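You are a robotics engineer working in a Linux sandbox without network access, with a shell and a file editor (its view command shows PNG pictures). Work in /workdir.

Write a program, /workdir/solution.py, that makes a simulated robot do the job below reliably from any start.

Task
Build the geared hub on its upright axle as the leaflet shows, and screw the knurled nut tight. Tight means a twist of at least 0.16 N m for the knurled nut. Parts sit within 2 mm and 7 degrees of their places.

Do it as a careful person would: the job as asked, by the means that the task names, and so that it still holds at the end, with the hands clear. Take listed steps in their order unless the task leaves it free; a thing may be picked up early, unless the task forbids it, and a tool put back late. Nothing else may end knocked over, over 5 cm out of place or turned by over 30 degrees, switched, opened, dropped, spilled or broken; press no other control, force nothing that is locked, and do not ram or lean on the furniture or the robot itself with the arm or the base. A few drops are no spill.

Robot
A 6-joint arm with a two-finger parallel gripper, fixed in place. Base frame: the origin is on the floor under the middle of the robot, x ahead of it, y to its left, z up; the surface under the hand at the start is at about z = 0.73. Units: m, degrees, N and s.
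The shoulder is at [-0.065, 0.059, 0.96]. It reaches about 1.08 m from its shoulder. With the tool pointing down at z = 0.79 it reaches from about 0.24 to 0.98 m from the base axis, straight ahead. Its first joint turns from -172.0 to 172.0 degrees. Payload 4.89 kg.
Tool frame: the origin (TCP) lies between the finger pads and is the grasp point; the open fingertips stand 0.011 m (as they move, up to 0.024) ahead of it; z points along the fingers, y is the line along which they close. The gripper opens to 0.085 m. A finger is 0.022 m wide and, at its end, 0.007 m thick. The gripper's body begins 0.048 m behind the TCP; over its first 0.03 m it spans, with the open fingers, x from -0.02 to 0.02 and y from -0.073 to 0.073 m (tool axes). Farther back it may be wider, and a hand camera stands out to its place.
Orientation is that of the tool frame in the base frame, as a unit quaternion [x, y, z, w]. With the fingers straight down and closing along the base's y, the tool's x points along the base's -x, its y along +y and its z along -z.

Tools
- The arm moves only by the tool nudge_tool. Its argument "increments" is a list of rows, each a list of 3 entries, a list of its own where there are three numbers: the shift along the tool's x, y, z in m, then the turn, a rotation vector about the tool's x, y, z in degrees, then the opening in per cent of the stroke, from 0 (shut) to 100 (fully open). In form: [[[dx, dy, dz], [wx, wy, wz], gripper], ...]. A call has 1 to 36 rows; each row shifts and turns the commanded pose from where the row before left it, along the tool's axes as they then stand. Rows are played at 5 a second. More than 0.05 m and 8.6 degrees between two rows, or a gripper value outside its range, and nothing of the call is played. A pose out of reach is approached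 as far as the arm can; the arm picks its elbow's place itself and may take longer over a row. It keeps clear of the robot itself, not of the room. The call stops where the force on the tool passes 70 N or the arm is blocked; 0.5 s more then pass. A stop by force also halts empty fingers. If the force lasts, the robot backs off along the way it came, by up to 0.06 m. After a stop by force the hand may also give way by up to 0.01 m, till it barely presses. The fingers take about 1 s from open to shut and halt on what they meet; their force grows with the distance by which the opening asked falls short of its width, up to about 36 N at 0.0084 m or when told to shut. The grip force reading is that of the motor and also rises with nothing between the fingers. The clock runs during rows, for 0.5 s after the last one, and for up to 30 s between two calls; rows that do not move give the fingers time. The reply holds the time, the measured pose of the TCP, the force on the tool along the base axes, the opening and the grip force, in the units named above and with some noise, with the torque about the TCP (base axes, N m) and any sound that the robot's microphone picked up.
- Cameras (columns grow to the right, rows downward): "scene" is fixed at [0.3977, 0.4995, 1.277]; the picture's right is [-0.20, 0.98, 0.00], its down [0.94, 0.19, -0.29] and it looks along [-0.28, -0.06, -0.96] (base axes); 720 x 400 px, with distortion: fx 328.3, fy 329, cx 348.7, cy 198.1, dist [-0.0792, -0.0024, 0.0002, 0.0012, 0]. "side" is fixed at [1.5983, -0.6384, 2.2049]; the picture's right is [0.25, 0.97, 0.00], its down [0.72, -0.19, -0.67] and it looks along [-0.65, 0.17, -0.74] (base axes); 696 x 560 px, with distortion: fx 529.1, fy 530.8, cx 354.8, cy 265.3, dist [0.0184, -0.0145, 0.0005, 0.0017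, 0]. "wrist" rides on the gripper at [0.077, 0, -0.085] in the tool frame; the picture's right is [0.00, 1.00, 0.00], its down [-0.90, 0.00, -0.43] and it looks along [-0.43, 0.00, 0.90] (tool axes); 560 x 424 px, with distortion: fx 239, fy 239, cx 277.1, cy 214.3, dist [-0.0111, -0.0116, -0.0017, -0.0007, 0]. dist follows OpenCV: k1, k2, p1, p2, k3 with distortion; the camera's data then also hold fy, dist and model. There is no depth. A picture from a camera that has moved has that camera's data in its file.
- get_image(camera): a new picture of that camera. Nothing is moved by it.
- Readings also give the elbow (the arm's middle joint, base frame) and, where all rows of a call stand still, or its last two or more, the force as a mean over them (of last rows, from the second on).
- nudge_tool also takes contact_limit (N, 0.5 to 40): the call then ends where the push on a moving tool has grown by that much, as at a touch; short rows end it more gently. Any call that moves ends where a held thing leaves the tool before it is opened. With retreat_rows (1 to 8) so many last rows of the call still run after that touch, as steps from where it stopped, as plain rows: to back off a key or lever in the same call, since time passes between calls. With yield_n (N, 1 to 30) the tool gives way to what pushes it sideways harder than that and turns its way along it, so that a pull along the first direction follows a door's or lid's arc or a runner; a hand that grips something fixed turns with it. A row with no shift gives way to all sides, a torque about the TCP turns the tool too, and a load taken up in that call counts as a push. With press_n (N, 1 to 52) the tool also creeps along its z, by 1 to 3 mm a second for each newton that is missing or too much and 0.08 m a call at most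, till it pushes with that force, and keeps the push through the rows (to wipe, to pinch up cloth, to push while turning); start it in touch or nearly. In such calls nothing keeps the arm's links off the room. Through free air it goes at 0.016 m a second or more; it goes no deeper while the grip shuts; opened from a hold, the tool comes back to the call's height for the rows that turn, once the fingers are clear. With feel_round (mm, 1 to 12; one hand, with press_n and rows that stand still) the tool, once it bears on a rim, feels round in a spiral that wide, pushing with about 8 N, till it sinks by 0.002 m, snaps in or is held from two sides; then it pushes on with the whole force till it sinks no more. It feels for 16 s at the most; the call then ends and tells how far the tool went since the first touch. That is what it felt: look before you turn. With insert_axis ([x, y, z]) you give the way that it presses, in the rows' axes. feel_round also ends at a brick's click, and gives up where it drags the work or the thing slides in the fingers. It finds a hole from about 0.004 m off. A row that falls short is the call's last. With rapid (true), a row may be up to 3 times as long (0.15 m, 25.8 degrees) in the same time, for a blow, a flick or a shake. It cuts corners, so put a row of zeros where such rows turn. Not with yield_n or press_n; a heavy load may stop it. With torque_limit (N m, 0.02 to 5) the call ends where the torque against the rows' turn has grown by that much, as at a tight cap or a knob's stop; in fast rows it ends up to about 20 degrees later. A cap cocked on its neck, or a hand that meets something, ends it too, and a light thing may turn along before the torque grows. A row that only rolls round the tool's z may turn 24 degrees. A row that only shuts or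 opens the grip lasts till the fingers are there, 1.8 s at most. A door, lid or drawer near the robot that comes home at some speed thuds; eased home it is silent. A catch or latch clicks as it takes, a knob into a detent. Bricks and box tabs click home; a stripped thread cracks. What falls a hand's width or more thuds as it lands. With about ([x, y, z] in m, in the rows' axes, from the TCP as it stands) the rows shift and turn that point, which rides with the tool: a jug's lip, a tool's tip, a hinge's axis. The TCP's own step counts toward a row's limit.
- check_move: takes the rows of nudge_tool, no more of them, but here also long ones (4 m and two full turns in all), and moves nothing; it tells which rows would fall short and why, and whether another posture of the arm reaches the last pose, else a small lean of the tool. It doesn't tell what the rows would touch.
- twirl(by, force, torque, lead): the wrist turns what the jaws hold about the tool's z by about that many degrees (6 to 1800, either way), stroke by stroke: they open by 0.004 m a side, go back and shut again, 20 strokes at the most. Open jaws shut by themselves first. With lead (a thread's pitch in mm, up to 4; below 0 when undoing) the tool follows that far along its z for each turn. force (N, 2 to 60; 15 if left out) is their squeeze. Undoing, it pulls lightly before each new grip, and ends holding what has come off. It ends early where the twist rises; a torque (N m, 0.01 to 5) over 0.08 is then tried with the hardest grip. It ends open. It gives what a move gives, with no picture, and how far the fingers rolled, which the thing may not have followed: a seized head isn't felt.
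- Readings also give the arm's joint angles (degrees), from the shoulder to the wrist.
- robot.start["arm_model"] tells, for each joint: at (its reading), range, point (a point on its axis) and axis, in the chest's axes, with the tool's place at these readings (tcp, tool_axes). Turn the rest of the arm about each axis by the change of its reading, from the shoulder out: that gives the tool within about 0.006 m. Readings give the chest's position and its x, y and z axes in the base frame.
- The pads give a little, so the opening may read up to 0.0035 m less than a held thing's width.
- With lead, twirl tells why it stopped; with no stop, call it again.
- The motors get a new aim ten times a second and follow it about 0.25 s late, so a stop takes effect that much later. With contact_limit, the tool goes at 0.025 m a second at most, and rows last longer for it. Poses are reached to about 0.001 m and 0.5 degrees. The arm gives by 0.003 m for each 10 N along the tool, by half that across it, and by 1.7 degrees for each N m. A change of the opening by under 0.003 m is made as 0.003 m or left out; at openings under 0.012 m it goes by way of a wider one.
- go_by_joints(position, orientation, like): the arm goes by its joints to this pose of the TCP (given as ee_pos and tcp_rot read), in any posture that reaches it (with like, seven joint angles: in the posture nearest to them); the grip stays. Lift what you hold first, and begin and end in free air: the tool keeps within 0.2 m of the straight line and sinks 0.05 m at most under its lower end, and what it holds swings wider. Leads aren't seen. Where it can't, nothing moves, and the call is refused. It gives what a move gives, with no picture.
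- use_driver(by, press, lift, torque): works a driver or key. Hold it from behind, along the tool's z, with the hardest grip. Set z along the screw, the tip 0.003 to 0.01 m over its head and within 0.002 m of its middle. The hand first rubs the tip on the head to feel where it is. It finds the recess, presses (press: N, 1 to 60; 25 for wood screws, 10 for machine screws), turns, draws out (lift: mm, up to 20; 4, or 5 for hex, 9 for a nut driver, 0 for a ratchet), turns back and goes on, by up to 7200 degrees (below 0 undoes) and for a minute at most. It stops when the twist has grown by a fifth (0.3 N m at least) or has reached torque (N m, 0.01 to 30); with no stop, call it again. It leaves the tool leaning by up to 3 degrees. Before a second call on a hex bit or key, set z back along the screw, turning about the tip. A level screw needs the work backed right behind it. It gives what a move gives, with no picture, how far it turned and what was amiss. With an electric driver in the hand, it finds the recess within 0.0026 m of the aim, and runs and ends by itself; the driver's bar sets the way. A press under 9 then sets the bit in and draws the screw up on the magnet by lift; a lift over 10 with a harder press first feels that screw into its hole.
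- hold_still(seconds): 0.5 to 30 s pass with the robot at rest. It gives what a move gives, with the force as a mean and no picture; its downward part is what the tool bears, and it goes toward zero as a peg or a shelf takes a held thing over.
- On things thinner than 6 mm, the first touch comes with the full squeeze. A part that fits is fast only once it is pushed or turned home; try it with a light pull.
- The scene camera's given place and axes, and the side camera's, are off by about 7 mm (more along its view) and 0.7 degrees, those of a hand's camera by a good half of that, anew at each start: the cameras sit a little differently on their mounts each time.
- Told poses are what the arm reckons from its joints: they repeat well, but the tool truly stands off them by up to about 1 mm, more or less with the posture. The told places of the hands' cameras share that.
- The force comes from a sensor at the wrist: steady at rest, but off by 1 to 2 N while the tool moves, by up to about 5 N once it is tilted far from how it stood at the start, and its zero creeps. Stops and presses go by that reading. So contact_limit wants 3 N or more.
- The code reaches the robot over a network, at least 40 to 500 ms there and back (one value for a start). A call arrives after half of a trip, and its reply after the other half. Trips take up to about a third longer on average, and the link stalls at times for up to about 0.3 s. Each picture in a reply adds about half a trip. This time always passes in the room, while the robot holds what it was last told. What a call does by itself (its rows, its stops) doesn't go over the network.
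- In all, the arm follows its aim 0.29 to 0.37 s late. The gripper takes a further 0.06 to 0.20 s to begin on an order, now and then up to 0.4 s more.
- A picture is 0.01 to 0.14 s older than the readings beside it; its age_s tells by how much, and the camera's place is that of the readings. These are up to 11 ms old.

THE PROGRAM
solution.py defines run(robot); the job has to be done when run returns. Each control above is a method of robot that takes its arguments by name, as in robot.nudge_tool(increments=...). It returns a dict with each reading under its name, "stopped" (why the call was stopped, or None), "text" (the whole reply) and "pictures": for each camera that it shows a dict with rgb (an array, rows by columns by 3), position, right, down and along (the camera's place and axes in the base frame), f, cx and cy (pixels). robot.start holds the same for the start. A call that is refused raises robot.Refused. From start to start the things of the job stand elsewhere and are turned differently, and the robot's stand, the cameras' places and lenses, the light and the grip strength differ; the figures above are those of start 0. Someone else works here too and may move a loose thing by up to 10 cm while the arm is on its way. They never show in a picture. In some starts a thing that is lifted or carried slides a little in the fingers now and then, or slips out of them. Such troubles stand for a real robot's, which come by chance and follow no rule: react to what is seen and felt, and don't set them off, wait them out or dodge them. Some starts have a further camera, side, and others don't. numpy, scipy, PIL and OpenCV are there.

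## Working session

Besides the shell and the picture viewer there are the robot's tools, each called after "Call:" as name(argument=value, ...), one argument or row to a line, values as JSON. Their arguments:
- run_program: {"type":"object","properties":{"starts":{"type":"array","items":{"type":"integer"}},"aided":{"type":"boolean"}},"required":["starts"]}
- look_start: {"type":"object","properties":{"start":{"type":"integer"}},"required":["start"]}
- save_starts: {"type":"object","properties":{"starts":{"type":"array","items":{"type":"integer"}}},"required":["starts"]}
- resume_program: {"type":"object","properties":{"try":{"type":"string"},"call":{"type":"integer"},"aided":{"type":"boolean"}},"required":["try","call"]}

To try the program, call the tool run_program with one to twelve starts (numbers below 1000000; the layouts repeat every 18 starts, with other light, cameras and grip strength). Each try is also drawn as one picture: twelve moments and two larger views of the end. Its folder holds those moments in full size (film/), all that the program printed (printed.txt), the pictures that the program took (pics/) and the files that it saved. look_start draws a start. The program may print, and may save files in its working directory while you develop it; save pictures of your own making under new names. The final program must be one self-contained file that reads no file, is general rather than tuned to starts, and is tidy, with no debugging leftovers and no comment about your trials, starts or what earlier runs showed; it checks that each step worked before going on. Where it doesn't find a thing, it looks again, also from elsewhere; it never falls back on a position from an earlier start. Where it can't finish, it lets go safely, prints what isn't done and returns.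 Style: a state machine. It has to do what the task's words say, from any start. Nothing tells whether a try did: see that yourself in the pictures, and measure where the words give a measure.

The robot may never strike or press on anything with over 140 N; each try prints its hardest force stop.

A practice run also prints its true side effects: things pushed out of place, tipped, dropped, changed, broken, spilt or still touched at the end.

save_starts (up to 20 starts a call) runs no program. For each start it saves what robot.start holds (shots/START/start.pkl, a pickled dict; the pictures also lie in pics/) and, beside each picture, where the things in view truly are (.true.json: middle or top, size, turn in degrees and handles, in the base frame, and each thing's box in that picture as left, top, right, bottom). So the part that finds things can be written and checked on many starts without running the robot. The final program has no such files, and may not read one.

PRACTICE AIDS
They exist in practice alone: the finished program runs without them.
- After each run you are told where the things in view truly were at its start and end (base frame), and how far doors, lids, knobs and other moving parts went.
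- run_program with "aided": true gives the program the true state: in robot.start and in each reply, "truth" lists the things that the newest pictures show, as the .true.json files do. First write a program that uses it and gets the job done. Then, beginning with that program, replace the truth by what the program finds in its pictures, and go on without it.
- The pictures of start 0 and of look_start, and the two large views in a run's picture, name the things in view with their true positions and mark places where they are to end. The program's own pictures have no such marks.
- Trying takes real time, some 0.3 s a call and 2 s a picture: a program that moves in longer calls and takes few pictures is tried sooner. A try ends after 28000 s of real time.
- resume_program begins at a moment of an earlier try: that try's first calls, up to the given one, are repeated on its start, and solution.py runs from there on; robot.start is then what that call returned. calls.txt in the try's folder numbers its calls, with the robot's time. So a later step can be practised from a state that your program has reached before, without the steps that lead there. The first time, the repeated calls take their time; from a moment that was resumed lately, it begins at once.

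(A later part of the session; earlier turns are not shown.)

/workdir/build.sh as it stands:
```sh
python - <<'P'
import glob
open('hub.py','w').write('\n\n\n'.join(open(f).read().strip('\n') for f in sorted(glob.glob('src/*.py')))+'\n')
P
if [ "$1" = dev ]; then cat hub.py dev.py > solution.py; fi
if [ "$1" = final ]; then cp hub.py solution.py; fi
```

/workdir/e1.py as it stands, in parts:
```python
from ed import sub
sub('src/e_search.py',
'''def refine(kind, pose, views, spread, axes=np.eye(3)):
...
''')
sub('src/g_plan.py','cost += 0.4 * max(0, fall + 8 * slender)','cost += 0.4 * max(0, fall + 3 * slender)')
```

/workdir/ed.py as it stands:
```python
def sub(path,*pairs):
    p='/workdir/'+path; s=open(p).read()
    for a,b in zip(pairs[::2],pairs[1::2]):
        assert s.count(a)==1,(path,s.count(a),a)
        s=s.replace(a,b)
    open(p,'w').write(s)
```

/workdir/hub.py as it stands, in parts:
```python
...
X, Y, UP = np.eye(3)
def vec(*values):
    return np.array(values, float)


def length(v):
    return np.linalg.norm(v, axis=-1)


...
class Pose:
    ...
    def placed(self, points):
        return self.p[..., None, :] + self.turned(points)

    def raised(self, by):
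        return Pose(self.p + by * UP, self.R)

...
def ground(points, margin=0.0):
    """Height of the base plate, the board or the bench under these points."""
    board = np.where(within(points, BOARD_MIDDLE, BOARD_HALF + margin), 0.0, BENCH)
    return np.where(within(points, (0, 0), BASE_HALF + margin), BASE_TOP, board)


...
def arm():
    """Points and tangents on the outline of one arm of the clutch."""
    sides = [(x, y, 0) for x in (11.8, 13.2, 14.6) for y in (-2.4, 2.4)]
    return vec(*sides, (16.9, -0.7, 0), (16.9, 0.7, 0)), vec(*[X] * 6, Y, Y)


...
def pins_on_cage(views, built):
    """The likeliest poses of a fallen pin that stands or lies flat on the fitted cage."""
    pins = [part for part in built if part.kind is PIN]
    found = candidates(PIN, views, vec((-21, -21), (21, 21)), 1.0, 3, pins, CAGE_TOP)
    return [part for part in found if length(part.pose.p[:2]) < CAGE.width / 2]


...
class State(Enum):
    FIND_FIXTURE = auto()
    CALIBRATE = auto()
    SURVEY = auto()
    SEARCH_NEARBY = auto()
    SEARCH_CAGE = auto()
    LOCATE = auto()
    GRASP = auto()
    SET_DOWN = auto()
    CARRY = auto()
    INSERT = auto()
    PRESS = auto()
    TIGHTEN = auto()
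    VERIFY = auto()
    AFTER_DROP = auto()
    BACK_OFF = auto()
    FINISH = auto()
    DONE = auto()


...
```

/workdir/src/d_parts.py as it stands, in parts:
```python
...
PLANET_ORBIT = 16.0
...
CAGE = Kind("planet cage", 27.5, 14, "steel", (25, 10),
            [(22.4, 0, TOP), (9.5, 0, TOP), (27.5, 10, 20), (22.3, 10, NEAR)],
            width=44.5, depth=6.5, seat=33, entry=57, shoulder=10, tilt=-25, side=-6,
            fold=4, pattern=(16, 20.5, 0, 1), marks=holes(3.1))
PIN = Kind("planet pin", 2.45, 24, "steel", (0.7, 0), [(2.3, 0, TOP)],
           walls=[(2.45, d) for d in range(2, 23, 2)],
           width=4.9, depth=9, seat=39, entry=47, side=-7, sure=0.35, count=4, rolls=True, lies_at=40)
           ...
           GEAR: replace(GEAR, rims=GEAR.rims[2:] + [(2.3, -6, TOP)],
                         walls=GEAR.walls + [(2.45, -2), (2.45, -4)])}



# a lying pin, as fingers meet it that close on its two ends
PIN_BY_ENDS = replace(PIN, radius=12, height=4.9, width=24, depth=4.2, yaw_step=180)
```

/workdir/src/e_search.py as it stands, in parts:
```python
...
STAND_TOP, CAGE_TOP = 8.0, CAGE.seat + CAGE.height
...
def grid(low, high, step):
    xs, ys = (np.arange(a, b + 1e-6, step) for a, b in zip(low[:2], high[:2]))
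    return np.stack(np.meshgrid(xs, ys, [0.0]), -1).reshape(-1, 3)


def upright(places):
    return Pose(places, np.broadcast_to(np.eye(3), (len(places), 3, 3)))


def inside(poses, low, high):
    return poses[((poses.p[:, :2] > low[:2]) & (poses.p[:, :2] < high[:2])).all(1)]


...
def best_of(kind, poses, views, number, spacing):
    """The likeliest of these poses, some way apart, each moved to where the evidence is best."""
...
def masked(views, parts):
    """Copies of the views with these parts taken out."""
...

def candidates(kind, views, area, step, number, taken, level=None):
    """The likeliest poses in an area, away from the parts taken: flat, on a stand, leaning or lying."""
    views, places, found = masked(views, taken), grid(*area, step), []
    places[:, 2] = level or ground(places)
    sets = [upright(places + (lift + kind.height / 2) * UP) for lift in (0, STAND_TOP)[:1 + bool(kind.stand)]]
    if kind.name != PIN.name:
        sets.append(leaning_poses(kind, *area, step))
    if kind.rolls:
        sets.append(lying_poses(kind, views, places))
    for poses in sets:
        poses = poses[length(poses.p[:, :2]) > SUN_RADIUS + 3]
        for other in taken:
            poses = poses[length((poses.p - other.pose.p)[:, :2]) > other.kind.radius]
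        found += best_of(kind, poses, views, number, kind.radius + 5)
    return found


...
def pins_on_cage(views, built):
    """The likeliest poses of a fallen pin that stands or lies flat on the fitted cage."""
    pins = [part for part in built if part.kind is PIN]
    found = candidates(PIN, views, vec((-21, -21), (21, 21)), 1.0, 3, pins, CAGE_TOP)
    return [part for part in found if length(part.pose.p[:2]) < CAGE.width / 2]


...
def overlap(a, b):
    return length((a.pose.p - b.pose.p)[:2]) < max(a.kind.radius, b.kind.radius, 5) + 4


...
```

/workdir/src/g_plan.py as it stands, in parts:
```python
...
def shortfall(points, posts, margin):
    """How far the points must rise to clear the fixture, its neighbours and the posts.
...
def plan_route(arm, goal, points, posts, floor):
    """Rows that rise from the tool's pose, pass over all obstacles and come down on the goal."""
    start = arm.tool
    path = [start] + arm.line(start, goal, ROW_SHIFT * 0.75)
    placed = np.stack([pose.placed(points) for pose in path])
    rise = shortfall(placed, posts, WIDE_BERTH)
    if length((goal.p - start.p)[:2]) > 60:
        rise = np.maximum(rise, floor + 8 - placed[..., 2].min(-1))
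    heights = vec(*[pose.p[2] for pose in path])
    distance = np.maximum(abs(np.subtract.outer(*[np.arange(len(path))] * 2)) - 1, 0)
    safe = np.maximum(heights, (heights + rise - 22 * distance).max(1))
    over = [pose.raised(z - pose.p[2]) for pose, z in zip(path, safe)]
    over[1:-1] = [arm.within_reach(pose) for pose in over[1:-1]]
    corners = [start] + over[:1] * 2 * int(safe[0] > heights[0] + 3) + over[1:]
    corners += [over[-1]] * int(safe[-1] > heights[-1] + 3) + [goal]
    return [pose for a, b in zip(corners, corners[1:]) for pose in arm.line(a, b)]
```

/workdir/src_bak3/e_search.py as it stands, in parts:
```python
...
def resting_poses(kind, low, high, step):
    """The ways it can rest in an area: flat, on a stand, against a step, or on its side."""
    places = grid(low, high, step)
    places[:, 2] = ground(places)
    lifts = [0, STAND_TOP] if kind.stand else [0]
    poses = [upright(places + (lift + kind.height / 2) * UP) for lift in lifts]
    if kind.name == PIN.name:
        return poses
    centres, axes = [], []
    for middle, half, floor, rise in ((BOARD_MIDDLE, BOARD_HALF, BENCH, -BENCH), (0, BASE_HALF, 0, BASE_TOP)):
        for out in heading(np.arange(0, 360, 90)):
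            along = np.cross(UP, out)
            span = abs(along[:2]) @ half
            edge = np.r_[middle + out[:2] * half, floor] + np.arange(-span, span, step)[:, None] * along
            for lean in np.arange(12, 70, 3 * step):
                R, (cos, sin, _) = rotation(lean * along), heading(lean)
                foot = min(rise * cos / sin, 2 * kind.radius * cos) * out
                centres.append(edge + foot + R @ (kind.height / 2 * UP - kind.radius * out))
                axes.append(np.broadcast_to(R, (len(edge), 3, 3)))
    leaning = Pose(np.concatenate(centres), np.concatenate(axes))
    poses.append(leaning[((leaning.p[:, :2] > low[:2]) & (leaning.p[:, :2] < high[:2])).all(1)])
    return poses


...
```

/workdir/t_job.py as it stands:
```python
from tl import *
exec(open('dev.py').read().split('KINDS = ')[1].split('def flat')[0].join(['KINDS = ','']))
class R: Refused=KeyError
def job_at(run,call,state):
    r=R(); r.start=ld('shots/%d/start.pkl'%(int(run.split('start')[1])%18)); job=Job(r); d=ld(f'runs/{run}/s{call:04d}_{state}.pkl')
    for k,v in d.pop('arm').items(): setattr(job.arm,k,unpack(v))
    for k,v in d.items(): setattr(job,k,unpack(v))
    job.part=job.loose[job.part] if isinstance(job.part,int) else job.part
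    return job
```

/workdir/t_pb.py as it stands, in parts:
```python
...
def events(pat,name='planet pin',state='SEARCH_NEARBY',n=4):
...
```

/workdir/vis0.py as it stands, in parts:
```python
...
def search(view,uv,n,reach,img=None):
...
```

```bash
cd /workdir && cat src/a_geometry.py src/c_fixture.py | sed -n 1,240p; sed -n 1,60p src/b_view.py
```

```text
"""Builds the geared hub on its axle, in the order of the leaflet, and tightens the nut.

Lengths are in mm and angles in degrees. Once the fixture is found, all poses are in its
frame: the origin lies on the parts board under the axle, and y points towards the leaflet.
Everything is located with the wrist camera, by fitting edge models to its pictures.

The states run FIND_FIXTURE, CALIBRATE, SURVEY, and then for each part LOCATE, GRASP, CARRY,
INSERT (with PRESS for a bearing, TIGHTEN for the nut) and VERIFY. The others handle trouble.
"""
import copy
import itertools
from collections import Counter
from dataclasses import dataclass, field, replace
from enum import Enum, auto

import cv2
import numpy as np
from scipy.spatial.transform import Rotation


# ---------------------------------------------------------------------------- geometry

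X, Y, UP = np.eye(3)


def vec(*values):
    return np.array(values, float)


def length(v):
    return np.linalg.norm(v, axis=-1)


def unit(v):
    return v / (length(v)[..., None] + 1e-12)


def rotation(vector):
    return Rotation.from_rotvec(vector, degrees=True).as_matrix()


def heading(angle):
    a = np.radians(angle)
    return np.stack([np.cos(a), np.sin(a), 0 * a], -1)


def bearing(v):
    return np.degrees(np.arctan2(v[..., 1], v[..., 0]))


def wrap(angle, period=360.0):
    return (angle + period / 2) % period - period / 2


def pointing(yaw, tilt=0.0):
    """Tool axes with the fingers down and the camera facing yaw; a tilt below 0 raises it."""
    return rotation(np.multiply.outer(yaw, UP)) @ rotation(np.multiply.outer(180 - tilt, Y))


def yaw_and_tilt(axes):
    return bearing(axes[:, 1]) - 90, -np.degrees(np.arctan2(axes[2, 0], -axes[2, 2]))


@dataclass
class Pose:
    """A place and axes; both may be stacks of several."""
    p: np.ndarray
    R: np.ndarray = field(default_factory=lambda: np.eye(3))

    def __matmul__(self, other):
        return Pose(self.p + (self.R @ other.p[..., None])[..., 0], self.R @ other.R)

    def __getitem__(self, index):
        return Pose(self.p[index], self.R[index])

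    def inverse(self):
        return Pose(-self.R.T @ self.p, self.R.T)

    def turned(self, vectors):
        return vectors @ np.swapaxes(self.R, -1, -2)

    def placed(self, points):
        return self.p[..., None, :] + self.turned(points)

    def raised(self, by):
        return Pose(self.p + by * UP, self.R)

    @property
    def axis(self):
        return self.R[..., 2]

    @property
    def lean(self):
        return np.degrees(np.arccos(np.clip(abs(self.R[..., 2, 2]), 0, 1)))


# ---------------------------------------------------------------------------- the hand

FULL_OPENING, PAD_HALF, PALM = 85.0, 11.0, 48.8
CAMERA = Pose(vec(76.85, 0, -84.75), rotation(-25.5 * Y) @ rotation(90 * UP))
LOOK_DOWN = -25.0


def fingertip(opening):
    """How far the fingertips stand ahead of the TCP."""
    return np.interp(opening, [15, 26, 39, 51, 68, 85], [24.1, 23.7, 22.6, 20.6, 16.9, 10.7])


def hand_solids(opening):
    """The gripper as tapered blocks: two rectangles (x0, x1, y0, y1, z) each, in tool axes."""
    y, z = opening / 2, fingertip(opening)
    finger = [((-11, 11, y, y + 7.5, z), (-11, 11, y, y + 8.5, z - 17)),
              ((-11, 11, y, y + 8.5, z - 17), (-13.5, 13.5, y, y + 17, z - 37)),
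              ((-19.5, 19.5, y + 1, y + 17, z - 38), (-19.5, 19.5, 7, 22, -78)),
              ((-13.5, 13.5, y + 8, y + 27, z - 43), (-13.5, 13.5, y + 8, y + 33, z - 54)),
              ((-9, 9, y + 15, y + 33, z - 50), (-9, 9, 40, 67, -62 - 0.3 * opening))]
    other = [tuple((x0, x1, -y1, -y0, h) for x0, x1, y0, y1, h in block) for block in finger]
    return finger + other + [((-20, 20, -22, 22, -PALM), (-20, 20, -22, 22, -64)),
                             ((-30, 30, -38, 38, -64), (-38, 38, -45, 45, -100))]


def hand_points(opening):
    """Points all over the fingers, the gripper's body, the camera and the wrist."""
    behind = [((38, 100, -24, 24, -78), (38, 100, -24, 24, -120)),
              ((-42, 42, -45, 45, -100), (-50, 50, -50, 50, -220))]
    points = []
    for first, last in hand_solids(opening) + behind:
        step = 5 if first[4] > -20 else 11
        for x0, x1, y0, y1, z in np.linspace(first, last, 2 + int((first[4] - last[4]) / (2 * step))):
            xs = np.linspace(x0, x1, 2 + int((x1 - x0) / step))
            ys = np.linspace(y0, y1, 2 + int((y1 - y0) / step))
            points += [(x, y, z) for x in xs for y in ys
                       if z == first[4] or x in (x0, x1) or y in (y0, y1)]
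    return np.array(points)


# ---------------------------------------------------------------------------- the fixture

BASE_HALF, BASE_TOP = vec(75, 50), 13.0
BOARD_MIDDLE, BOARD_HALF, BENCH = vec(0, -20), vec(400, 155), -12.0
SHAFT_RADIUS, AXLE_TOP, SUN_RADIUS, SUN_TOP = 4.75, 115.0, 9.0, 57.0
AXLE = [(0, 0, SHAFT_RADIUS, AXLE_TOP), (0, 0, SUN_RADIUS, SUN_TOP)]  # as posts: x, y, radius and top


def within(points, middle, half):
    return (abs(points[..., 0] - middle[0]) < half[0]) & (abs(points[..., 1] - middle[1]) < half[1])


def ground(points, margin=0.0):
    """Height of the base plate, the board or the bench under these points."""
    board = np.where(within(points, BOARD_MIDDLE, BOARD_HALF + margin), 0.0, BENCH)
    return np.where(within(points, (0, 0), BASE_HALF + margin), BASE_TOP, board)


def in_sight(points, eye):
    """False for points that the board or the axle hides from the eye."""
    ray, height = eye - points, points[..., 2]
    sunk = (height < -1) & within(points - ray * (points / (ray + 1e-9))[..., 2:], BOARD_MIDDLE, BOARD_HALF)
    share = -(points * ray)[..., :2].sum(-1) / ((ray ** 2)[..., :2].sum(-1) + 1e-9)
    nearest = points + share[..., None] * ray
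    past = length(nearest[..., :2])
    shaft = (past < SHAFT_RADIUS + 1) & (nearest[..., 2] < AXLE_TOP + 8)
    sun = (past < SUN_RADIUS + 0.5) & (nearest[..., 2] < SUN_TOP + 12) & (height < SUN_TOP)
    return ~sunk & ~((shaft | sun) & (share > 0))


def find_base(view, height):
    """The pose of the fixture, from the axle's green base plate lying near this height."""
    colour = cv2.GaussianBlur(view.colour, (0, 0), 1.5)
    for limit in (-0.09, -0.07, -0.11, -0.13, -0.05):
        green = ((colour[..., 2] < limit) & (colour[..., 1] < 0.15) & (view.free > 0)).astype(np.uint8)
        green = cv2.morphologyEx(green, cv2.MORPH_OPEN, np.ones((3, 3)))
        green = cv2.morphologyEx(green, cv2.MORPH_CLOSE, np.ones((7, 7)))
        for contour in cv2.findContours(green, cv2.RETR_EXTERNAL, cv2.CHAIN_APPROX_NONE)[0]:
            if cv2.contourArea(contour) < 600:
                continue
            outline = view.on_level(contour, height)[:, :2].astype("f4")
            middle, size, angle = cv2.minAreaRect(outline)
            if size[0] < size[1]:
                size, angle = size[::-1], angle + 90
            if max(abs(size / BASE_HALF / 2 - 1)) > 0.13 or cv2.contourArea(outline) < 0.8 * np.prod(size):
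                continue
            angle += 180 * (heading(angle + 90)[:2] @ middle < 0)
            fixture = Pose(vec(*middle, height - BASE_TOP), rotation(angle * UP))
            around = view.project(fixture.placed(heading(np.arange(0, 360, 10)) * [105, 80, 0]))
            if np.median(view.sample(colour, around)[:, 1]) > 0.25:
                return fixture
    return None


def fixture_edges(camera):
    """Points, tangents and visibility of the base plate's rim and the shaft's two sides."""
    points, tangents, visible = [], [], []
    for normal in heading(np.arange(0, 360, 90)):
        along = np.cross(UP, normal)
        out, half = abs(normal[:2]) @ BASE_HALF, abs(along[:2]) @ BASE_HALF
        points += [normal * out + along * s * half + BASE_TOP * UP for s in np.linspace(-0.9, 0.9, 30)]
        tangents += [along] * 30
        visible += [camera @ normal < out - 8] * 30
    distance = length(camera[:2])
    for sign in (-1, 1):
        side = heading(bearing(camera) + sign * np.degrees(np.arccos(min(SHAFT_RADIUS / distance, 1))))
        points += [SHAFT_RADIUS * side + z * UP for z in np.linspace(62, 96, 20)]
        tangents += [UP] * 20
        visible += [distance > 40] * 20
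    return np.array(points), np.array(tangents), np.array(visible)


def calibrate(views):
    """Corrections of the fixture's frame and of the camera's mount, and how well they fit."""
    def poses(x):
        return Pose(x[:3], rotation(x[3] * UP)), Pose(x[4:7], rotation(x[7:]))

    def edges(x, view):
        fixture, slip = poses(x)
        tool, mount = view.tool, view.mount
        points, tangents, visible = fixture_edges((tool @ mount).p)
        view.tool, view.mount = fixture.inverse() @ tool, mount @ slip
        pixels, normals = view.edge(points, tangents)
        view.tool, view.mount = tool, mount
        return pixels, normals, visible

    x, match = fit_edges(views, edges, vec(10, 10, 5, 3, 3, 3, 3, 0.4, 0.4, 0.4), (14, 9, 5, 3, 2, 1.5))
    return *poses(x), match


# ---------------------------------------------------------------------------- pictures

# brightness, warmth (red against blue) and blush (red and blue against green)
OPPONENTS = np.array([[1 / 3, 1, 0.5], [1 / 3, 0, -1], [1 / 3, -1, 0.5]], "f4")


class View:
    """A wrist picture, with its edges and the pose from which it was taken."""

    def __init__(self, picture, tool, mount, opening):
        self.tool, self.mount = tool, mount
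        self.focal = float(picture["f"]), float(picture.get("fy", picture["f"]))
        self.middle = float(picture["cx"]), float(picture["cy"])
        self.lens = [float(k) for k in picture.get("dist", np.zeros(5))]
        rgb = cv2.GaussianBlur(np.asarray(picture["rgb"], "f4"), (0, 0), 0.5) + 12
        self.image, self.colour = rgb @ OPPONENTS, np.log(rgb) @ OPPONENTS
        dx, dy = (cv2.Scharr(self.colour, cv2.CV_32F, i, 1 - i, scale=1 / 32) for i in (1, 0))
        xx, yy, xy = (dx * dx).sum(2), (dy * dy).sum(2), (dx * dy).sum(2)
        self.tensor = cv2.merge([xx - yy, 2 * xy, xx + yy])
        self.free, self.matches = np.ones(rgb.shape[:2], np.uint8), {}
        blocks = [[(x, y, z) for x0, x1, y0, y1, z in block for x in (x0, x1) for y in (y0, y1)]
                  for block in hand_solids(opening)]
        self.hide(tool.placed(vec(*corners)) for corners in blocks)

    @property
    def camera(self):
        return self.tool @ self.mount

    def hide(self, solids):
        """Takes what lies behind these solids, each given by its corners, out of the picture."""
        self.free = self.free.copy()
        for corners in solids:
            if ((corners - self.camera.p) @ self.camera.axis).max() > 0:
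                pixels = np.clip(self.project(corners), -2000, 2000)
                cv2.fillConvexPoly(self.free, cv2.convexHull(pixels.round().astype(np.int32)), 0)
        self.free = cv2.erode(self.free, np.ones((5, 5), np.uint8), borderValue=0)

    def project(self, points):
        return self._bend(*self._rays(points))

    def _rays(self, points):
        local = ((points - self.camera.p).reshape(-1, 3) @ self.camera.R).T.astype("f4")
        return (local[:2] / np.maximum(local[2], 1)).reshape(2, *points.shape[:-1])

    def _bend(self, x, y):
        k1, k2, p1, p2, k3 = self.lens
        r2 = np.minimum(x * x + y * y, 2.5)
        k = 1 + r2 * (k1 + r2 * (k2 + r2 * k3)) + 2 * p1 * y + 2 * p2 * x
        (fx, fy), (cx, cy) = self.focal, self.middle
        return np.stack([(x * k + p2 * r2) * fx + cx, (y * k + p1 * r2) * fy + cy], -1)

    def on_level(self, pixels, height):
        """Where the rays through these pixels meet a level plane."""
        matrix = np.eye(3)
        matrix[[0, 1], [0, 1]], matrix[:2, 2] = self.focal, self.middle
        flat = cv2.undistortPoints(np.reshape(pixels, (-1, 1, 2)).astype(float), matrix, vec(*self.lens))
        rays = self.camera.turned(np.c_[flat[:, 0], np.ones(len(flat))])
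        return self.camera.p + rays * (height - self.camera.p[2]) / np.minimum(rays[:, 2:], -0.05)

    def edge(self, points, tangents):
```

```bash
cd /workdir && grep -n -B22 -A10 "#385 " runs/040_start211/log.txt | cut -c1-240
```

```text
542-SET_DOWN step 3 planet pin call 368
543-      #369 t550 r13 [4.35, -108.22, 62.48] [-225.5, -55.1] w4.7 F [1.1, 2.3, 0.5] Mz -0.31 
544-      #370 t552 r1 conta=5.0 [3.5, -108.36, 60.08] [-225.6, -55.0] w4.7 F [0.1, 1.9, 0.7] Mz -0.19 
545-      #371 t553 r2 conta=5.0 [3.5, -108.36, 57.08] [-225.6, -55.0] w4.7 F [0.1, 1.9, 0.8] Mz -0.19 
546-      #372 t554 r2 conta=5.0 [3.64, -108.22, 53.98] [-225.6, -55.0] w4.7 F [0.7, 1.4, 0.9] Mz -0.2 
547-      #373 t555 r2 conta=5.0 [3.36, -108.22, 51.18] [-225.6, -55.0] w4.7 F [0.1, 1.6, 0.2] Mz -0.18 
548-      #374 t557 r3 conta=5.0 [3.64, -108.22, 39.38] [-225.6, -55.0] w4.7 F [0.2, 1.9, 0.7] Mz -0.2 
549-      #375 t558 r2 [3.57, -108.29, 39.38] [-225.0, -55.0] w13.0 F [0.1, 1.3, 0.6] Mz -0.15 
550-      #376 t560 r3 [3.36, -108.08, 69.28] [-225.0, -54.8] w13.0 F [0.6, 1.9, 0.9] Mz -0.25 
551-  cpu 0.2
552-LOCATE step 3 planet pin call 376
553-      #377 t560 r1 [3.29, -108.29, 77.68] [-225.0, -55.0] w13.0 F [0.8, 1.9, 0.1] Mz -0.27 
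554-      #378 t563 r2 [3.36, -108.36, 77.68] [-225.0, -55.0] w85.3 F [0.8, 1.9, 0.1] Mz -0.26 
555-      #379 t566 r10 [5.27, -110.27, 78.98] [-230.3, 0.1] w85.3 F [0.2, 0.5, -0.5] Mz -0.01 
556-      #380 t567 r1 [5.27, -110.41, 78.78] [-230.3, -0.0] w85.3 F [0.1, 0.7, -0.5] Mz 0.0 
557-      view 72
558-      #382 t570 r11 [5.06, -110.62, 78.88] [50.3, 0.2] w85.3 F [0.3, -0.3, -1.2] Mz -0.01 
559-      #383 t571 r1 [5.13, -110.7, 78.88] [50.4, 0.2] w85.3 F [0.2, -0.1, -1.0] Mz -0.01 
560-      view 73
561-  located planet pin [10.52, -113.95, 2.42] lean 90.0 spin 41.1 score 0.60 way -49 from stand [] TRUE [9.9, -114.6, 2.2] tilt 90 yaw 45
562-  cpu 0.3
563-GRASP step 3 planet pin call 384
564:      #385 t576 r14 [0.6, -100.93, 70.78] [-229.3, -49.7] w85.3 F [1.0, 1.4, 0.0] Mz -0.2 stops so far: 1, the hardest at 98 N stopped in row 14: the force on the tool passed its limit at 98 N (the readings are from after the stop); the
565-  cpu 0.7
566-BACK_OFF step 3 planet pin call 385
567-      #386 t577 r3 [0.11, -101.43, 101.08] [-229.2, -49.7] w85.3 F [0.8, 1.4, -0.6] Mz -0.21 stops so far: 1, the hardest at 98 N
568-  cpu 0.0
569-LOCATE step 3 planet pin call 386
570-      #387 t580 r8 [10.43, -113.45, 69.48] [-230.0, -0.2] w85.3 F [0.1, -0.2, -0.2] Mz 0.0 stops so far: 1, the hardest at 98 N
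571-      #388 t581 r1 [10.43, -113.45, 69.48] [-230.0, -0.3] w85.3 F [-0.1, -0.2, -0.5] Mz 0.0 stops so far: 1, the hardest at 98 N
572-      view 74
573-      #390 t584 r12 [10.43, -113.45, 69.48] [49.6, -0.2] w85.3 F [-0.4, -0.1, -0.7] Mz 0.0 stops so far: 1, the hardest at 98 N
574-      #391 t585 r1 [10.43, -113.45, 69.48] [49.7, -0.2] w85.3 F [-0.3, 0.0, -0.6] Mz 0.0 stops so far: 1, the hardest at 98 N
```

```bash
cd /workdir && export OMP_NUM_THREADS=1 OPENBLAS_NUM_THREADS=1 && python - <<'E'
from ed import sub
sub('src/g_plan.py','''    """Rows that rise from the tool's pose, pass over all obstacles and come down on the goal."""
    start = arm.tool
''','''    """Rows that rise from the tool's pose, pass over all obstacles and come down as far as is free."""
    start, goal = arm.tool, goal.raised(max(0, shortfall(goal.placed(points), posts, 7.0)))
''')
E
for s in 210 211 212 215; do echo "== $s"; python t_p5.py 040_start$s 2600; done
```

```text
== 210
LOCATE168 [275,-124,12]/0 s0.63 T[275,-124,12]/0 | GRASP174 held | 
CARRY184 DROP-by | aft | sea | LOCATE200 [225,-124,12]/0 s0.60 T[225,-124,12]/0 | GRASP206 held | 
CARRY216 DROP-by | aft | sea | LOCATE232 [125,-124,12]/0 s0.59 T[125,-124,12]/0 | GRASP238 held | 
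CARRY248 DROP-by | aft | sea | LOCATE264 [234,-129,12]/0 s0.60 T[234,-129,12]/0 | GRASP270 held | car | INSERT283 n6 | VERIFY289 [1,-16,52] s0.49 T[0,-16,50]/0 car1.8/-178 | LOCATE297 [133,-114,12]/0 s0.57 T[133,-114,12]/0 | GRASP303 held | 
CARRY313 DROP-over | aft | VERIFY317 [18,1,50] s0.22 T[18,-7,58]/0 | SEARCH_C323 [18,-7,59]/0 s0.38 T[0,-16,50]/0 | GRASP335 held | 
CARRY345 DROP-over | aft | VERIFY349 [16,1,52] s0.03 T[8,6,58]/0 | SEARCH_C355 [-6,-10,49]/90 s0.46 T[0,-16,50]/0 | GRASP367 FAIL w14.9 | VERIFY380 [17,1,51] s-0.08 T[9,9,48]/90 | SEARCH_C388 | sea | LOCATE412 [175,-124,12]/0 s0.59 T[175,-124,12]/0 | GRASP418 held | 
CARRY428 DROP-by | aft | sea | LOCATE444 [180,-150,2]/90 s0.49 T[179,-151,2]/90 | GRASP450 held | set | LOCATE470 [175,-49,12]/0 s0.65 T[175,-49,12]/180 | GRASP478 held | car | INSERT491 n91 | set | LOCATE590 [25,-110,12]/0 s0.64 T[25,-110,12]/180 car1.3/131 | GRASP604 held | car | INSERT617 n91 | set | LOCATE716 [24,-110,12]/0 s0.61 T[24,-111,12]/180 car1.3/136 | GRASP730 held | car | INSERT743 n91 | set | LOCATE842 [24,-110,12]/0 s0.73 T[24,-110,12]/180 car1.3/140 | GRASP856 held | car | INSERT869 n91 | set | LOCATE968 [25,-110,12]/0 s0.60 T[25,-111,12]/180 car1.3/143 | GRASP982 held | car | INSERT995 n91 | set | LOCATE1094 [24,-109,12]/0 s0.67 T[24,-110,12]/180 car-3.9/148 | GRASP1108 held | car | INSERT1121 n91 | set | LOCATE1220 [25,-109,12]/0 s0.61 T[24,-110,12]/180 car-1.9/151 | GRASP1234 held | car | INSERT1247 n91 | set | LOCATE1346 [25,-109,12]/0 s0.63 T[24,-110,12]/180 car-16.9/154 | GRASP1360 held | car | INSERT1373 n19 | VERIFY1392 [16,-5,52] s0.47 T[16,-5,50]/179 car-21.4/156 | LOCATE1400 [270,-144,2]/90 s0.53 T[269,-144,2]/90 | GRASP1406 held | set | LOCATE1426 [344,-111,12]/0 s0.62 T[344,-111,12]/180 | GRASP1434 held | 
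CARRY1444 DROP-over | aft | VERIFY1448 [5,17,52] s0.18 T[9,17,48]/90 | SEARCH_C1455 [0,13,59]/0 s0.47 T[-1,13,58]/179 | GRASP1467 held | set | LOCATE1485 [25,-109,12]/0 s0.67 T[25,-110,12]/180 | GRASP1493 held | 
CARRY1503 DROP-over | aft | VERIFY1507 [6,15,51] s0.06 T[9,17,48]/90 | SEARCH_C1514 [10,16,49]/90 s0.51 T[9,17,48]/90 | GRASP1526 held | set | LOCATE1546 [134,-30,12]/0 s0.62 T[134,-30,12]/0 | GRASP1554 held | 
CARRY1564 DROP-over | aft | VERIFY1568 [6,15,50] s0.10 T[16,-5,50]/179 | SEARCH_C1575 | sea | LOCATE1599 [16,27,1
== 211
LOCATE161 [225,-126,12]/0 s0.55 T[224,-125,12]/0 | GRASP167 held | 
CARRY177 DROP-by | aft | sea | LOCATE193 [275,-126,12]/0 s0.61 T[275,-125,12]/0 | GRASP199 held | 
CARRY209 DROP-by | aft | sea | LOCATE225 [125,-125,12]/0 s0.52 T[125,-125,12]/0 | GRASP231 held | 
CARRY241 DROP-by | aft | sea | LOCATE257 [120,-98,2]/90 s0.51 T[121,-98,2]/90 | GRASP263 held | set | LOCATE283 [135,-49,12]/0 s0.61 T[135,-49,12]/0 | GRASP291 held | car | INSERT304 n6 | VERIFY310 [1,-17,51] s0.50 T[0,-17,51]/0 car0.5/1 | LOCATE318 [217,-112,12]/0 s0.60 T[217,-112,12]/0 | GRASP324 held | 
CARRY334 DROP-over | aft | VERIFY338 [17,-1,48] s0.09 T[0,-17,51]/0 | SEARCH_C344 [-7,-10,49]/90 s0.37 T[0,-17,51]/0 | GRASP356 held | set | LOCATE376 [11,-114,2]/90 s0.60 T[10,-115,2]/90 | GRASP384 FAIL w85.3 | BACK_OFF385 | LOCATE386 [10,-114,2]/90 s0.62 T[10,-115,2]/90 | GRASP392 held | set | LOCATE412 [16,-120,12]/0 s0.46 T[16,-120,12]/180 | GRASP420 held | 
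CARRY430 DROP-over | aft | VERIFY434 [16,0,50] s0.08 T[52,-14,16]/90 | SEARCH_C440 | sea | LOCATE464 [175,-125,12]/0 s0.57 T[175,-125,12]/0 | GRASP470 held | car | INSERT483 n6 | VERIFY489 [16,0,50] s0.41 T[16,-1,51]/0 car-2.9/-2 | LOCATE497 [52,-12,15]/90 s0.52 T[52,-14,16]/90 | GRASP503 held | set | LOCATE523 [135,-50,12]/0 s0.61 T[134,-51,12]/180 | GRASP531 held | 
CARRY541 DROP-over | aft | VERIFY545 [1,17,50] s0.14 T[16,-1,51]/0 | SEARCH_C551 [12,5,49]/90 s0.36 T[16,-1,51]/0 | GRASP563 FAIL w0.0 | VERIFY576 [1,18,49] s0.08 T[16,0,51]/0 | SEARCH_C584 [13,6,49]/90 s0.42 T[16,0,51]/0 | GRASP596 FAIL w0.0 | VERIFY609 [1,17,49] s0.07 T[16,0,51]/0 | SEARCH_C617 | sea | LOCATE641 [11,69,2]/90 s0.57 T[11,68,2]/90 | GRASP647 held | set | LOCATE667 [132,-34,2]/90 s0.44 T[132,-35,2]/90 | GRASP675 held | set | LOCATE695 [134,-49,12]/0 s0.59 T[134,-50,12]/180 | GRASP703 held | 
CARRY713 DROP-over | aft | VERIFY717 [1,17,49] s0.11 T[16,0,51]/0 | SEARCH_C723 | sea | LOCATE747 [45,25,16]/90 s0.58 T[44,23,16]/90 | GRASP753 held | set | LOCATE773 [135,-50,12]/0 s0.67 T[135,-50,12]/0 | GRASP781 held | 
CARRY791 DROP-over | aft | VERIFY795 [0,17,48] s0.08 T[16,0,51]/0 | SEARCH_C801 | sea | LOCATE825 [50,-34,16]/90 s0.44 T[49,-33,16]/90 | GRASP831 held | set | LOCATE851 [135,-49,12]/0 s0.62 T[135,-50,12]/180 | GRASP859 held | 
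CARRY869 DROP-over | aft | VERIFY873 [0,17,48] s0.06 T[16,0,51]/0 | SEARCH_C879 | sea | LOCATE903 [4,39,15]/90 s0.62 T[4,40,16]/90 | GRASP915 held | set | LOCATE935 [141,-38,2]/90 s0.51 T[141,-38,2]/90 | GRASP943 held | set | LOCATE963 [135,-49,12]/0 s0.61 T[134,-50,12]/0 | GRASP971 held | car | INSERT984 n6 | VERIFY990 [1,16,
== 212
LOCATE164 [275,-124,12]/0 s0.60 T[274,-125,12]/0 | GRASP170 held | 
CARRY180 DROP-over | aft | VERIFY184 [-1,-17,51] s0.11 T[17,-106,2]/90 | SEARCH_C190 | sea | LOCATE214 [18,-105,2]/90 s0.62 T[17,-106,2]/90 | GRASP220 FAIL w12.4 | sea | LOCATE238 [18,-104,3]/90 s0.66 T[17,-106,2]/90 | GRASP244 held | set | LOCATE264 [199,-48,2]/90 s0.57 T[198,-50,2]/90 | GRASP272 held | set | LOCATE292 [224,-50,12]/0 s0.64 T[223,-51,12]/0 | GRASP300 held | 
CARRY310 DROP-over | aft | VERIFY314 [-1,-17,50] s0.10 T[-37,-47,16]/90 | SEARCH_C320 | sea | LOCATE344 [-35,-45,15]/90 s0.63 T[-37,-47,16]/90 | GRASP350 held | set | LOCATE370 [186,-50,12]/0 s0.67 T[185,-51,12]/180 | GRASP378 held | 
CARRY388 DROP-over | aft | VERIFY392 [0,-17,50] s0.21 T[5,-18,59]/180 | SEARCH_C398 [6,-17,59]/0 s0.46 T[5,-18,59]/180 | GRASP410 held | set | LOCATE428 [185,-50,12]/0 s0.65 T[184,-51,12]/180 | GRASP436 held | car | INSERT449 n6 | VERIFY455 [1,-17,51] s0.50 T[-1,-18,51]/180 car-0.8/90 | LOCATE463 [175,-125,12]/0 s0.57 T[174,-125,12]/0 | GRASP469 held | 
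CARRY479 DROP-by | aft | sea | LOCATE495 [201,-118,2]/90 s0.58 T[201,-119,2]/90 | GRASP501 held | set | LOCATE521 [224,-49,12]/0 s0.63 T[223,-50,12]/180 | GRASP529 held | car | INSERT542 n6 | VERIFY548 [16,-1,50] s0.39 T[16,-1,51]/180 car-0.3/90 | LOCATE556 [225,-125,12]/0 s0.60 T[224,-125,12]/0 | GRASP562 held | 
CARRY572 DROP-by | aft | sea | LOCATE588 [125,-125,12]/0 s0.59 T[124,-125,12]/0 | GRASP594 held | 
CARRY604 DROP-by | aft | sea | LOCATE620 [136,-147,3]/90 s0.51 T[137,-146,2]/90 | GRASP626 held | set | LOCATE646 [166,-59,12]/0 s0.65 T[165,-59,12]/180 | GRASP654 held | 
CARRY664 DROP-over | aft | VERIFY668 [0,17,47] s0.11 T[16,-1,51]/180 | SEARCH_C674 [-6,-11,50]/90 s0.37 T[0,-17,51]/180 | GRASP686 FAIL w4.7 | VERIFY699 [-1,15,53] s0.29 T[12,-11,51]/180 | SEARCH_C707 [12,4,49]/90 s0.35 T[-11,-14,51]/180 | GRASP720 FAIL w4.7 | VERIFY733 [2,17,52] s0.03 T[15,2,51]/180 | SEARCH_C741 | sea | LOCATE765 [7,72,2]/90 s0.53 T[6,71,2]/90 | GRASP771 held | set | LOCATE791 [121,-53,2]/90 s0.70 T[120,-54,2]/90 | GRASP799 held | set | LOCATE819 [166,-60,12]/0 s0.57 T[165,-61,12]/180 | GRASP827 held | car | INSERT840 n91 | set | LOCATE939 [154,-59,12]/0 s0.63 T[154,-60,12]/180 car8.5/99 | GRASP953 held | car | INSERT966 n6 | VERIFY972 [-3,16,51] s0.53 T[-3,15,51]/180 car8.6/99 | LOCATE980 [224,-102,2]/90 s0.46 T[222,-102,2]/90 | GRASP986 held | set | LOCATE1006 [225,-50,12]/0 s0.64 T[224,-50,12]/180 | GRASP1014 held | 
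CARRY1024 DROP-over | aft | VERIFY1028 [-16,-2,49] s0.12 T[-3,15,51]/180 | SEARCH_C1034 [16,4,49]/90 s0.40 T[15,2,51]/180 | G
== 215
LOCATE258 [275,-124,12]/0 s0.61 T[275,-124,12]/0 | GRASP264 held | 
CARRY274 DROP-by | aft | sea | LOCATE290 [257,-109,2]/90 s0.68 T[258,-108,2]/90 | GRASP296 held | set | LOCATE316 [175,-49,12]/0 s0.63 T[175,-48,12]/0 | GRASP324 held | 
CARRY334 DROP-over | aft | VERIFY338 [0,-17,50] s0.14 T[10,-19,59]/0 | SEARCH_C344 [10,-19,59]/0 s0.49 T[10,-19,59]/0 | GRASP356 held | 
CARRY366 DROP-over | aft | VERIFY370 [0,-17,50] s0.10 T[94,-30,2]/90 | SEARCH_C376 | sea | LOCATE400 [225,-125,12]/0 s0.61 T[225,-124,12]/0 | GRASP406 held | car | INSERT419 n6 | VERIFY425 [1,-17,52] s0.54 T[0,-16,51]/0 car-0.6/0 | LOCATE433 [93,-31,2]/90 s0.71 T[94,-30,2]/90 | GRASP439 held | set | LOCATE459 [134,-40,12]/0 s0.66 T[134,-39,12]/180 | GRASP467 held | 
CARRY477 DROP-over | aft | VERIFY481 [18,1,50] s0.11 T[0,-16,51]/0 | SEARCH_C487 [-6,-10,49]/90 s0.41 T[0,-16,51]/0 | GRASP499 held | set | LOCATE519 [9,-115,2]/90 s0.69 T[10,-115,2]/90 | GRASP527 held | set | LOCATE547 [-6,-110,12]/0 s0.68 T[-6,-110,12]/0 | GRASP555 held | 
CARRY565 DROP-over | aft | VERIFY569 [17,0,50] s0.13 T[12,-3,59]/0 | SEARCH_C575 | sea | LOCATE599 [45,-8,15]/90 s0.58 T[45,-8,16]/90 | GRASP611 held | set | LOCATE631 [135,-30,12]/0 s0.64 T[135,-30,12]/180 | GRASP639 held | car | aft | VERIFY652 [17,1,50] s0.13 T[12,-3,59]/0 | SEARCH_C658 | sea | LOCATE682 [175,-125,12]/0 s0.60 T[175,-124,12]/0 | GRASP688 held | car | INSERT701 n4 | set | LOCATE713 [25,-110,12]/0 s0.69 T[25,-110,12]/0 car0.0/0 | GRASP727 held | car | INSERT740 n4 | set | LOCATE752 [25,-110,12]/0 s0.73 T[25,-110,12]/0 car-0.2/0 | GRASP766 held | car | INSERT779 n5 | set | LOCATE792 [25,-110,12]/0 s0.66 T[25,-110,12]/0 car0.0/0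 | GRASP806 held | car | INSERT819 n4 | set | LOCATE831 [25,-110,12]/0 s0.67 T[25,-111,12]/0 car-0.2/0 | GRASP845 held | car | INSERT858 n4 | set | aft | sea | LOCATE878 [24,-109,12]/0 s0.69 T[24,-110,12]/0 car-0.1/0 | GRASP890 held | aft | sea | LOCATE914 [24,-110,12]/0 s0.62 T[25,-110,12]/0 | GRASP920 held | car | aft | sea | LOCATE945 [125,-125,12]/0 s0.62 T[125,-124,12]/0 | GRASP951 held | car | INSERT964 n4 | set | LOCATE976 [135,-29,12]/0 s0.65 T[135,-28,12]/0 car-0.1/0 | GRASP990 held | car | INSERT1003 n4 | set | LOCATE1015 [135,-29,12]/0 s0.59 T[135,-29,12]/0 car-0.0/0 | GRASP1029 held | car | FINISH1039
```

```bash
cd /workdir && export OMP_NUM_THREADS=1 OPENBLAS_NUM_THREADS=1 && python - <<'E'
from ed import sub
sub('src/e_search.py','''    """The likeliest poses of a fallen pin that stands or lies flat on the fitted cage."""
    pins = [part for part in built if part.kind is PIN]
    found = candidates(PIN, views, vec((-21, -21), (21, 21)), 1.0, 3, pins, CAGE_TOP)
    return [part for part in found if length(part.pose.p[:2]) < CAGE.width / 2]
''','''    """The likeliest poses of a fallen pin that stands on the fitted cage, clear of the fitted pins."""
    pins = [part for part in built if part.kind is PIN]
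    places = grid((-21, -21), (21, 21), 1.0) + (CAGE_TOP + PIN.height / 2) * UP
    places = places[abs(length(places[:, :2]) - PLANET_ORBIT) < 6]
    found = best_of(PIN, upright(places), masked(views, pins), 3, 7.0)
    return [part for part in found if not any(overlap(part, pin) for pin in pins)]
''','''def candidates(kind, views, area, step, number, taken, level=None):''','''def candidates(kind, views, area, step, number, taken):''',
'''    places[:, 2] = level or ground(places)''','''    places[:, 2] = ground(places)''')
sub('src/d_parts.py','''(2.45, -4)])}



# a lying''','''(2.45, -4)])}

# a lying''')
E
sh build.sh
grep -h "located planet pin" runs/040_start21*/log.txt | awk '{for(i=1;i<=NF;i++) if($i=="lean") print int($(i+1)/10)*10}' | sort -n | uniq -c
cat t_pc.py | head -40
```

```text
    115 0
     88 90
from t_pb import *
from t_v import crop
ims=[]; LOOK=replace(PIN)
def on_cage(kind,views,pins):
    places=grid(vec(-22,-22),vec(22,22),1.0); places=places[(length(places)>SUN_RADIUS+2)&(length(places)<22)]
    axes=rotation(90*heading(np.arange(0,180,12)))
    sets=upright(places+59*UP),Pose(np.repeat(places+49.45*UP,len(axes),0),np.tile(axes,(len(places),1,1)))
    views=masked(views,pins); out=[]
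    for poses in sets:
        for o in pins: poses=poses[length((poses.p-o.pose.p)[:,:2])>4]
        out+=best_of(kind,poses,views,1,5)
    return out
for pat in ('039','038_start203'):
  for run,call,job,ns,first in events(pat,state='VERIFY',n=2):
    views=[rv(run,n) for n in ns]; pins=[p for p in job.built if p.kind is PIN]
    S=[(p.round().tolist(),t) for p,t in strays(job,views) if length(p[:2])<25 and p[2]>45 and length(p-job.seat.p)>3.5]
    seated=any(length(p-job.seat.p)<3.5 for p,t in strays(job,views))
    if seated: pins=pins+[Part(PIN,job.seat)]
    R=[on_cage(k,views,pins) for k in (PIN,LOOK)]
    if S or any(f.score>.3 for F in R for f in F): print(run[4:],call,S,*['| '+' '.join('%.2f%s'%(f.score,str(f.pose.p.round().astype(int).tolist()).replace(' ','')) for f in F) for F in R],flush=True)
    else: print('.',end='')
    if S and len(ims)<16: ims+=[crop(v,vec(0,0,50),75,250) for v in views]
montage(ims,4,'t.png')
```

```bash
cd /workdir && export OMP_NUM_THREADS=1 OPENBLAS_NUM_THREADS=1 && cat t_pb.py | head -24 && cat > t_pc2.py <<'E'
from t_pb import *
for run,call,job,ns,first in events('040',state='SEARCH_CAGE',n=4):
    views=[rv(run,n) for n in ns]
    T=[(p.round().tolist(),round(t)) for nm,p,t,_ in views[-1].truth if nm.startswith('planet pin') and length(p[:2])<25 and p[2]>55]
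    F=pins_on_cage(views,job.built)
    print(run[4:],call,T,' '.join('%.2f%s'%(f.score,str(f.pose.p.round().astype(int).tolist()).replace(' ','')) for f in F),flush=True)
E
python t_pc2.py
```

```text
from t_job import *
def events(pat,name='planet pin',state='SEARCH_NEARBY',n=4):
    for rd in sorted(glob.glob(f'runs/{pat}*')):
        run=rd[5:]; meta=[(int(f[-7:-4]),)+(lambda d:(d['call'],d['state']))(ld(f)) for f in sorted(glob.glob(rd+'/v*.pkl'))]
        last=None
        for f in sorted(glob.glob(rd+f'/s*_{state}.pkl')):
            call=int(f.split('/s')[-1][:4]); job=job_at(run,call,state)
            if job.kind.name!=name: continue
            ns=[m[0] for m in meta if m[1]>call and m[2]==state][:n]
            yield run,call,job,ns,[m[0] for m in meta if m[2]=='SURVEY'][:12]
def strays(job,views):
    T={}
    for v in views:
        for nm,p,tilt,yaw in v.truth:
            if nm==job.kind.name and all(length((p-o.pose.p)[:2])>4 for o in job.built+job.loose if o.kind.name==nm): T[tuple(np.round(p))]=(p,tilt)
    return list(T.values())
if __name__=='__main__':
    out=[]
    for run,call,job,ns,first in events('038'):
        views=[rv(run,n) for n in ns]; S=strays(job,views)
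        area=np.clip(job.last_seen[:2]+vec(-150,150)[:,None],*WORK_AREA)
        job.visits[State.AFTER_DROP]=1
        F=apart(job.sightings(PIN,views,area,2.0,3))
        def hit(f): return any(length((f.pose.p-p)[:2])<6 for p,_ in S)
start210 323 [] 0.38[18,-7,59]
start210 355 [([8.0, 6.0, 58.0], 0)] 0.41[10,7,59]
start210 388 [] 
start210 1455 [([-1.0, 13.0, 58.0], 179)] 0.47[0,13,59]
start210 1514 [] 
start210 1575 [] 
start210 1868 [] 
start210 1901 [] 
start210 1932 [] 
start210 1963 [] 
start210 2086 [] 
start210 2117 [] 
start210 2150 [] 
start210 2228 [] 
start210 2259 [] 
start211 344 [] 
start211 440 [] 
start211 551 [] 
start211 584 [] 
start211 617 [] 
start211 723 [] 
start211 801 [] 
start211 879 [] 
start212 190 [] 
start212 320 [] 
start212 398 [([5.0, -18.0, 59.0], 180)] 0.46[6,-17,59]
start212 674 [] 
start212 707 [] 
start212 741 [] 
start212 1034 [] 
start212 1067 [] 
start212 1100 [] 0.22[-10,-11,59]
start212 1178 [] 0.66[-14,-4,59]
start212 1675 [] 0.21[11,-9,59]
start212 1879 [] 
start212 1967 [] 
start213 285 [] 
start213 406 [] 
start213 527 [] 
start213 560 [] 
start213 593 [] 
start213 699 [([6.0, 19.0, 59.0], 0)] 0.42[6,20,59]
start213 732 [] 
start213 925 [] 
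start213 1003 [] 
start213 1091 [] 
start213 1124 [] 
start214 224 [] 
start214 274 [] 
start214 417 [] 
start214 495 [] 
start214 692 [([-4.0, 14.0, 60.0], 0)] 0.47[-4,13,59]
start214 750 [([7.0, 17.0, 60.0], 0)] 0.38[8,16,59]
start215 344 [([10.0, -19.0, 59.0], 0)] 0.49[10,-19,59]
start215 376 [] 
start215 487 [] 
start215 575 [] 
start215 658 [] 
```

```bash
cd /workdir && export OMP_NUM_THREADS=1 OPENBLAS_NUM_THREADS=1 && cat build.sh && sh build.sh final && wc solution.py && python - <<'E'
import ast,re,collections
src=open('solution.py').read()
t=ast.parse(src)
words=collections.Counter(re.findall(r'[A-Za-z_][A-Za-z_0-9]*',src))
defs=set()
for n in ast.walk(t):
    if isinstance(n,(ast.FunctionDef,ast.ClassDef)): defs.add(n.name)
    if isinstance(n,ast.Name) and isinstance(n.ctx,ast.Store): defs.add(n.id)
    if isinstance(n,ast.Attribute) and isinstance(n.ctx,ast.Store): defs.add(n.attr)
print('once only:',sorted(d for d in defs if words[d]<2))
print('max line',max(map(len,src.split('\n'))),[i+1 for i,l in enumerate(src.split('\n')) if len(l)>112])
print([l for l in src.split('\n') if re.search(r'open\(|pickle|truth|imwrite|TODO|start \d',l)])
print(re.findall(r'\n{4,}',src))
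E
python -m pyflakes solution.py 2>&1 | head; sed -n '/^def in_sight/,$p' /dev/null; grep -n "inside" solution.py
```

```text
python - <<'P'
import glob
open('hub.py','w').write('\n\n\n'.join(open(f).read().strip('\n') for f in sorted(glob.glob('src/*.py')))+'\n')
P
if [ "$1" = dev ]; then cat hub.py dev.py > solution.py; fi
if [ "$1" = final ]; then cp hub.py solution.py; fi
 1660 10076 79833 solution.py
once only: ['__getitem__', '__matmul__', '__post_init__', 'after_drop', 'back_off', 'carry', 'find_fixture', 'finish', 'grasp', 'locate', 'search_cage', 'search_nearby', 'survey', 'tighten', 'verify']
max line 112 []
[]
[]
python3.13: No module named pyflakes
544:def inside(poses, low, high):
588:    inside, left, right, ends = (view.sample(view.colour, view.project(points)) for points in places)
589:    steps = [length(left - inside).mean(0), length(right - inside).mean(0), *length(ends - inside[::3])]
660:    return inside(Pose(np.concatenate(centres), np.concatenate(axes)), low, high)
773:    sets = [inside(Pose(holder * [1, 1, 0] + offsets, axes), *area) for holder in holders]
```

```bash
cd /workdir && export OMP_NUM_THREADS=1 OPENBLAS_NUM_THREADS=1 && python - <<'E'
from ed import sub
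sub('src/e_search.py','''    inside, left, right, ends = (view''','''    centre, left, right, ends = (view''',
'''[length(left - inside).mean(0), length(right - inside).mean(0), *length(ends - inside[::3])]''','''[length(left - centre).mean(0), length(right - centre).mean(0), *length(ends - centre[::3])]''')
E
sh build.sh final && python -c "import solution" && cp solution.py clean_v2.py && rm -rf src_bak4 && cp -r src src_bak4 && md5sum solution.py
```

```text
338d9844fda452c8f268859c0633daa1  solution.py
```

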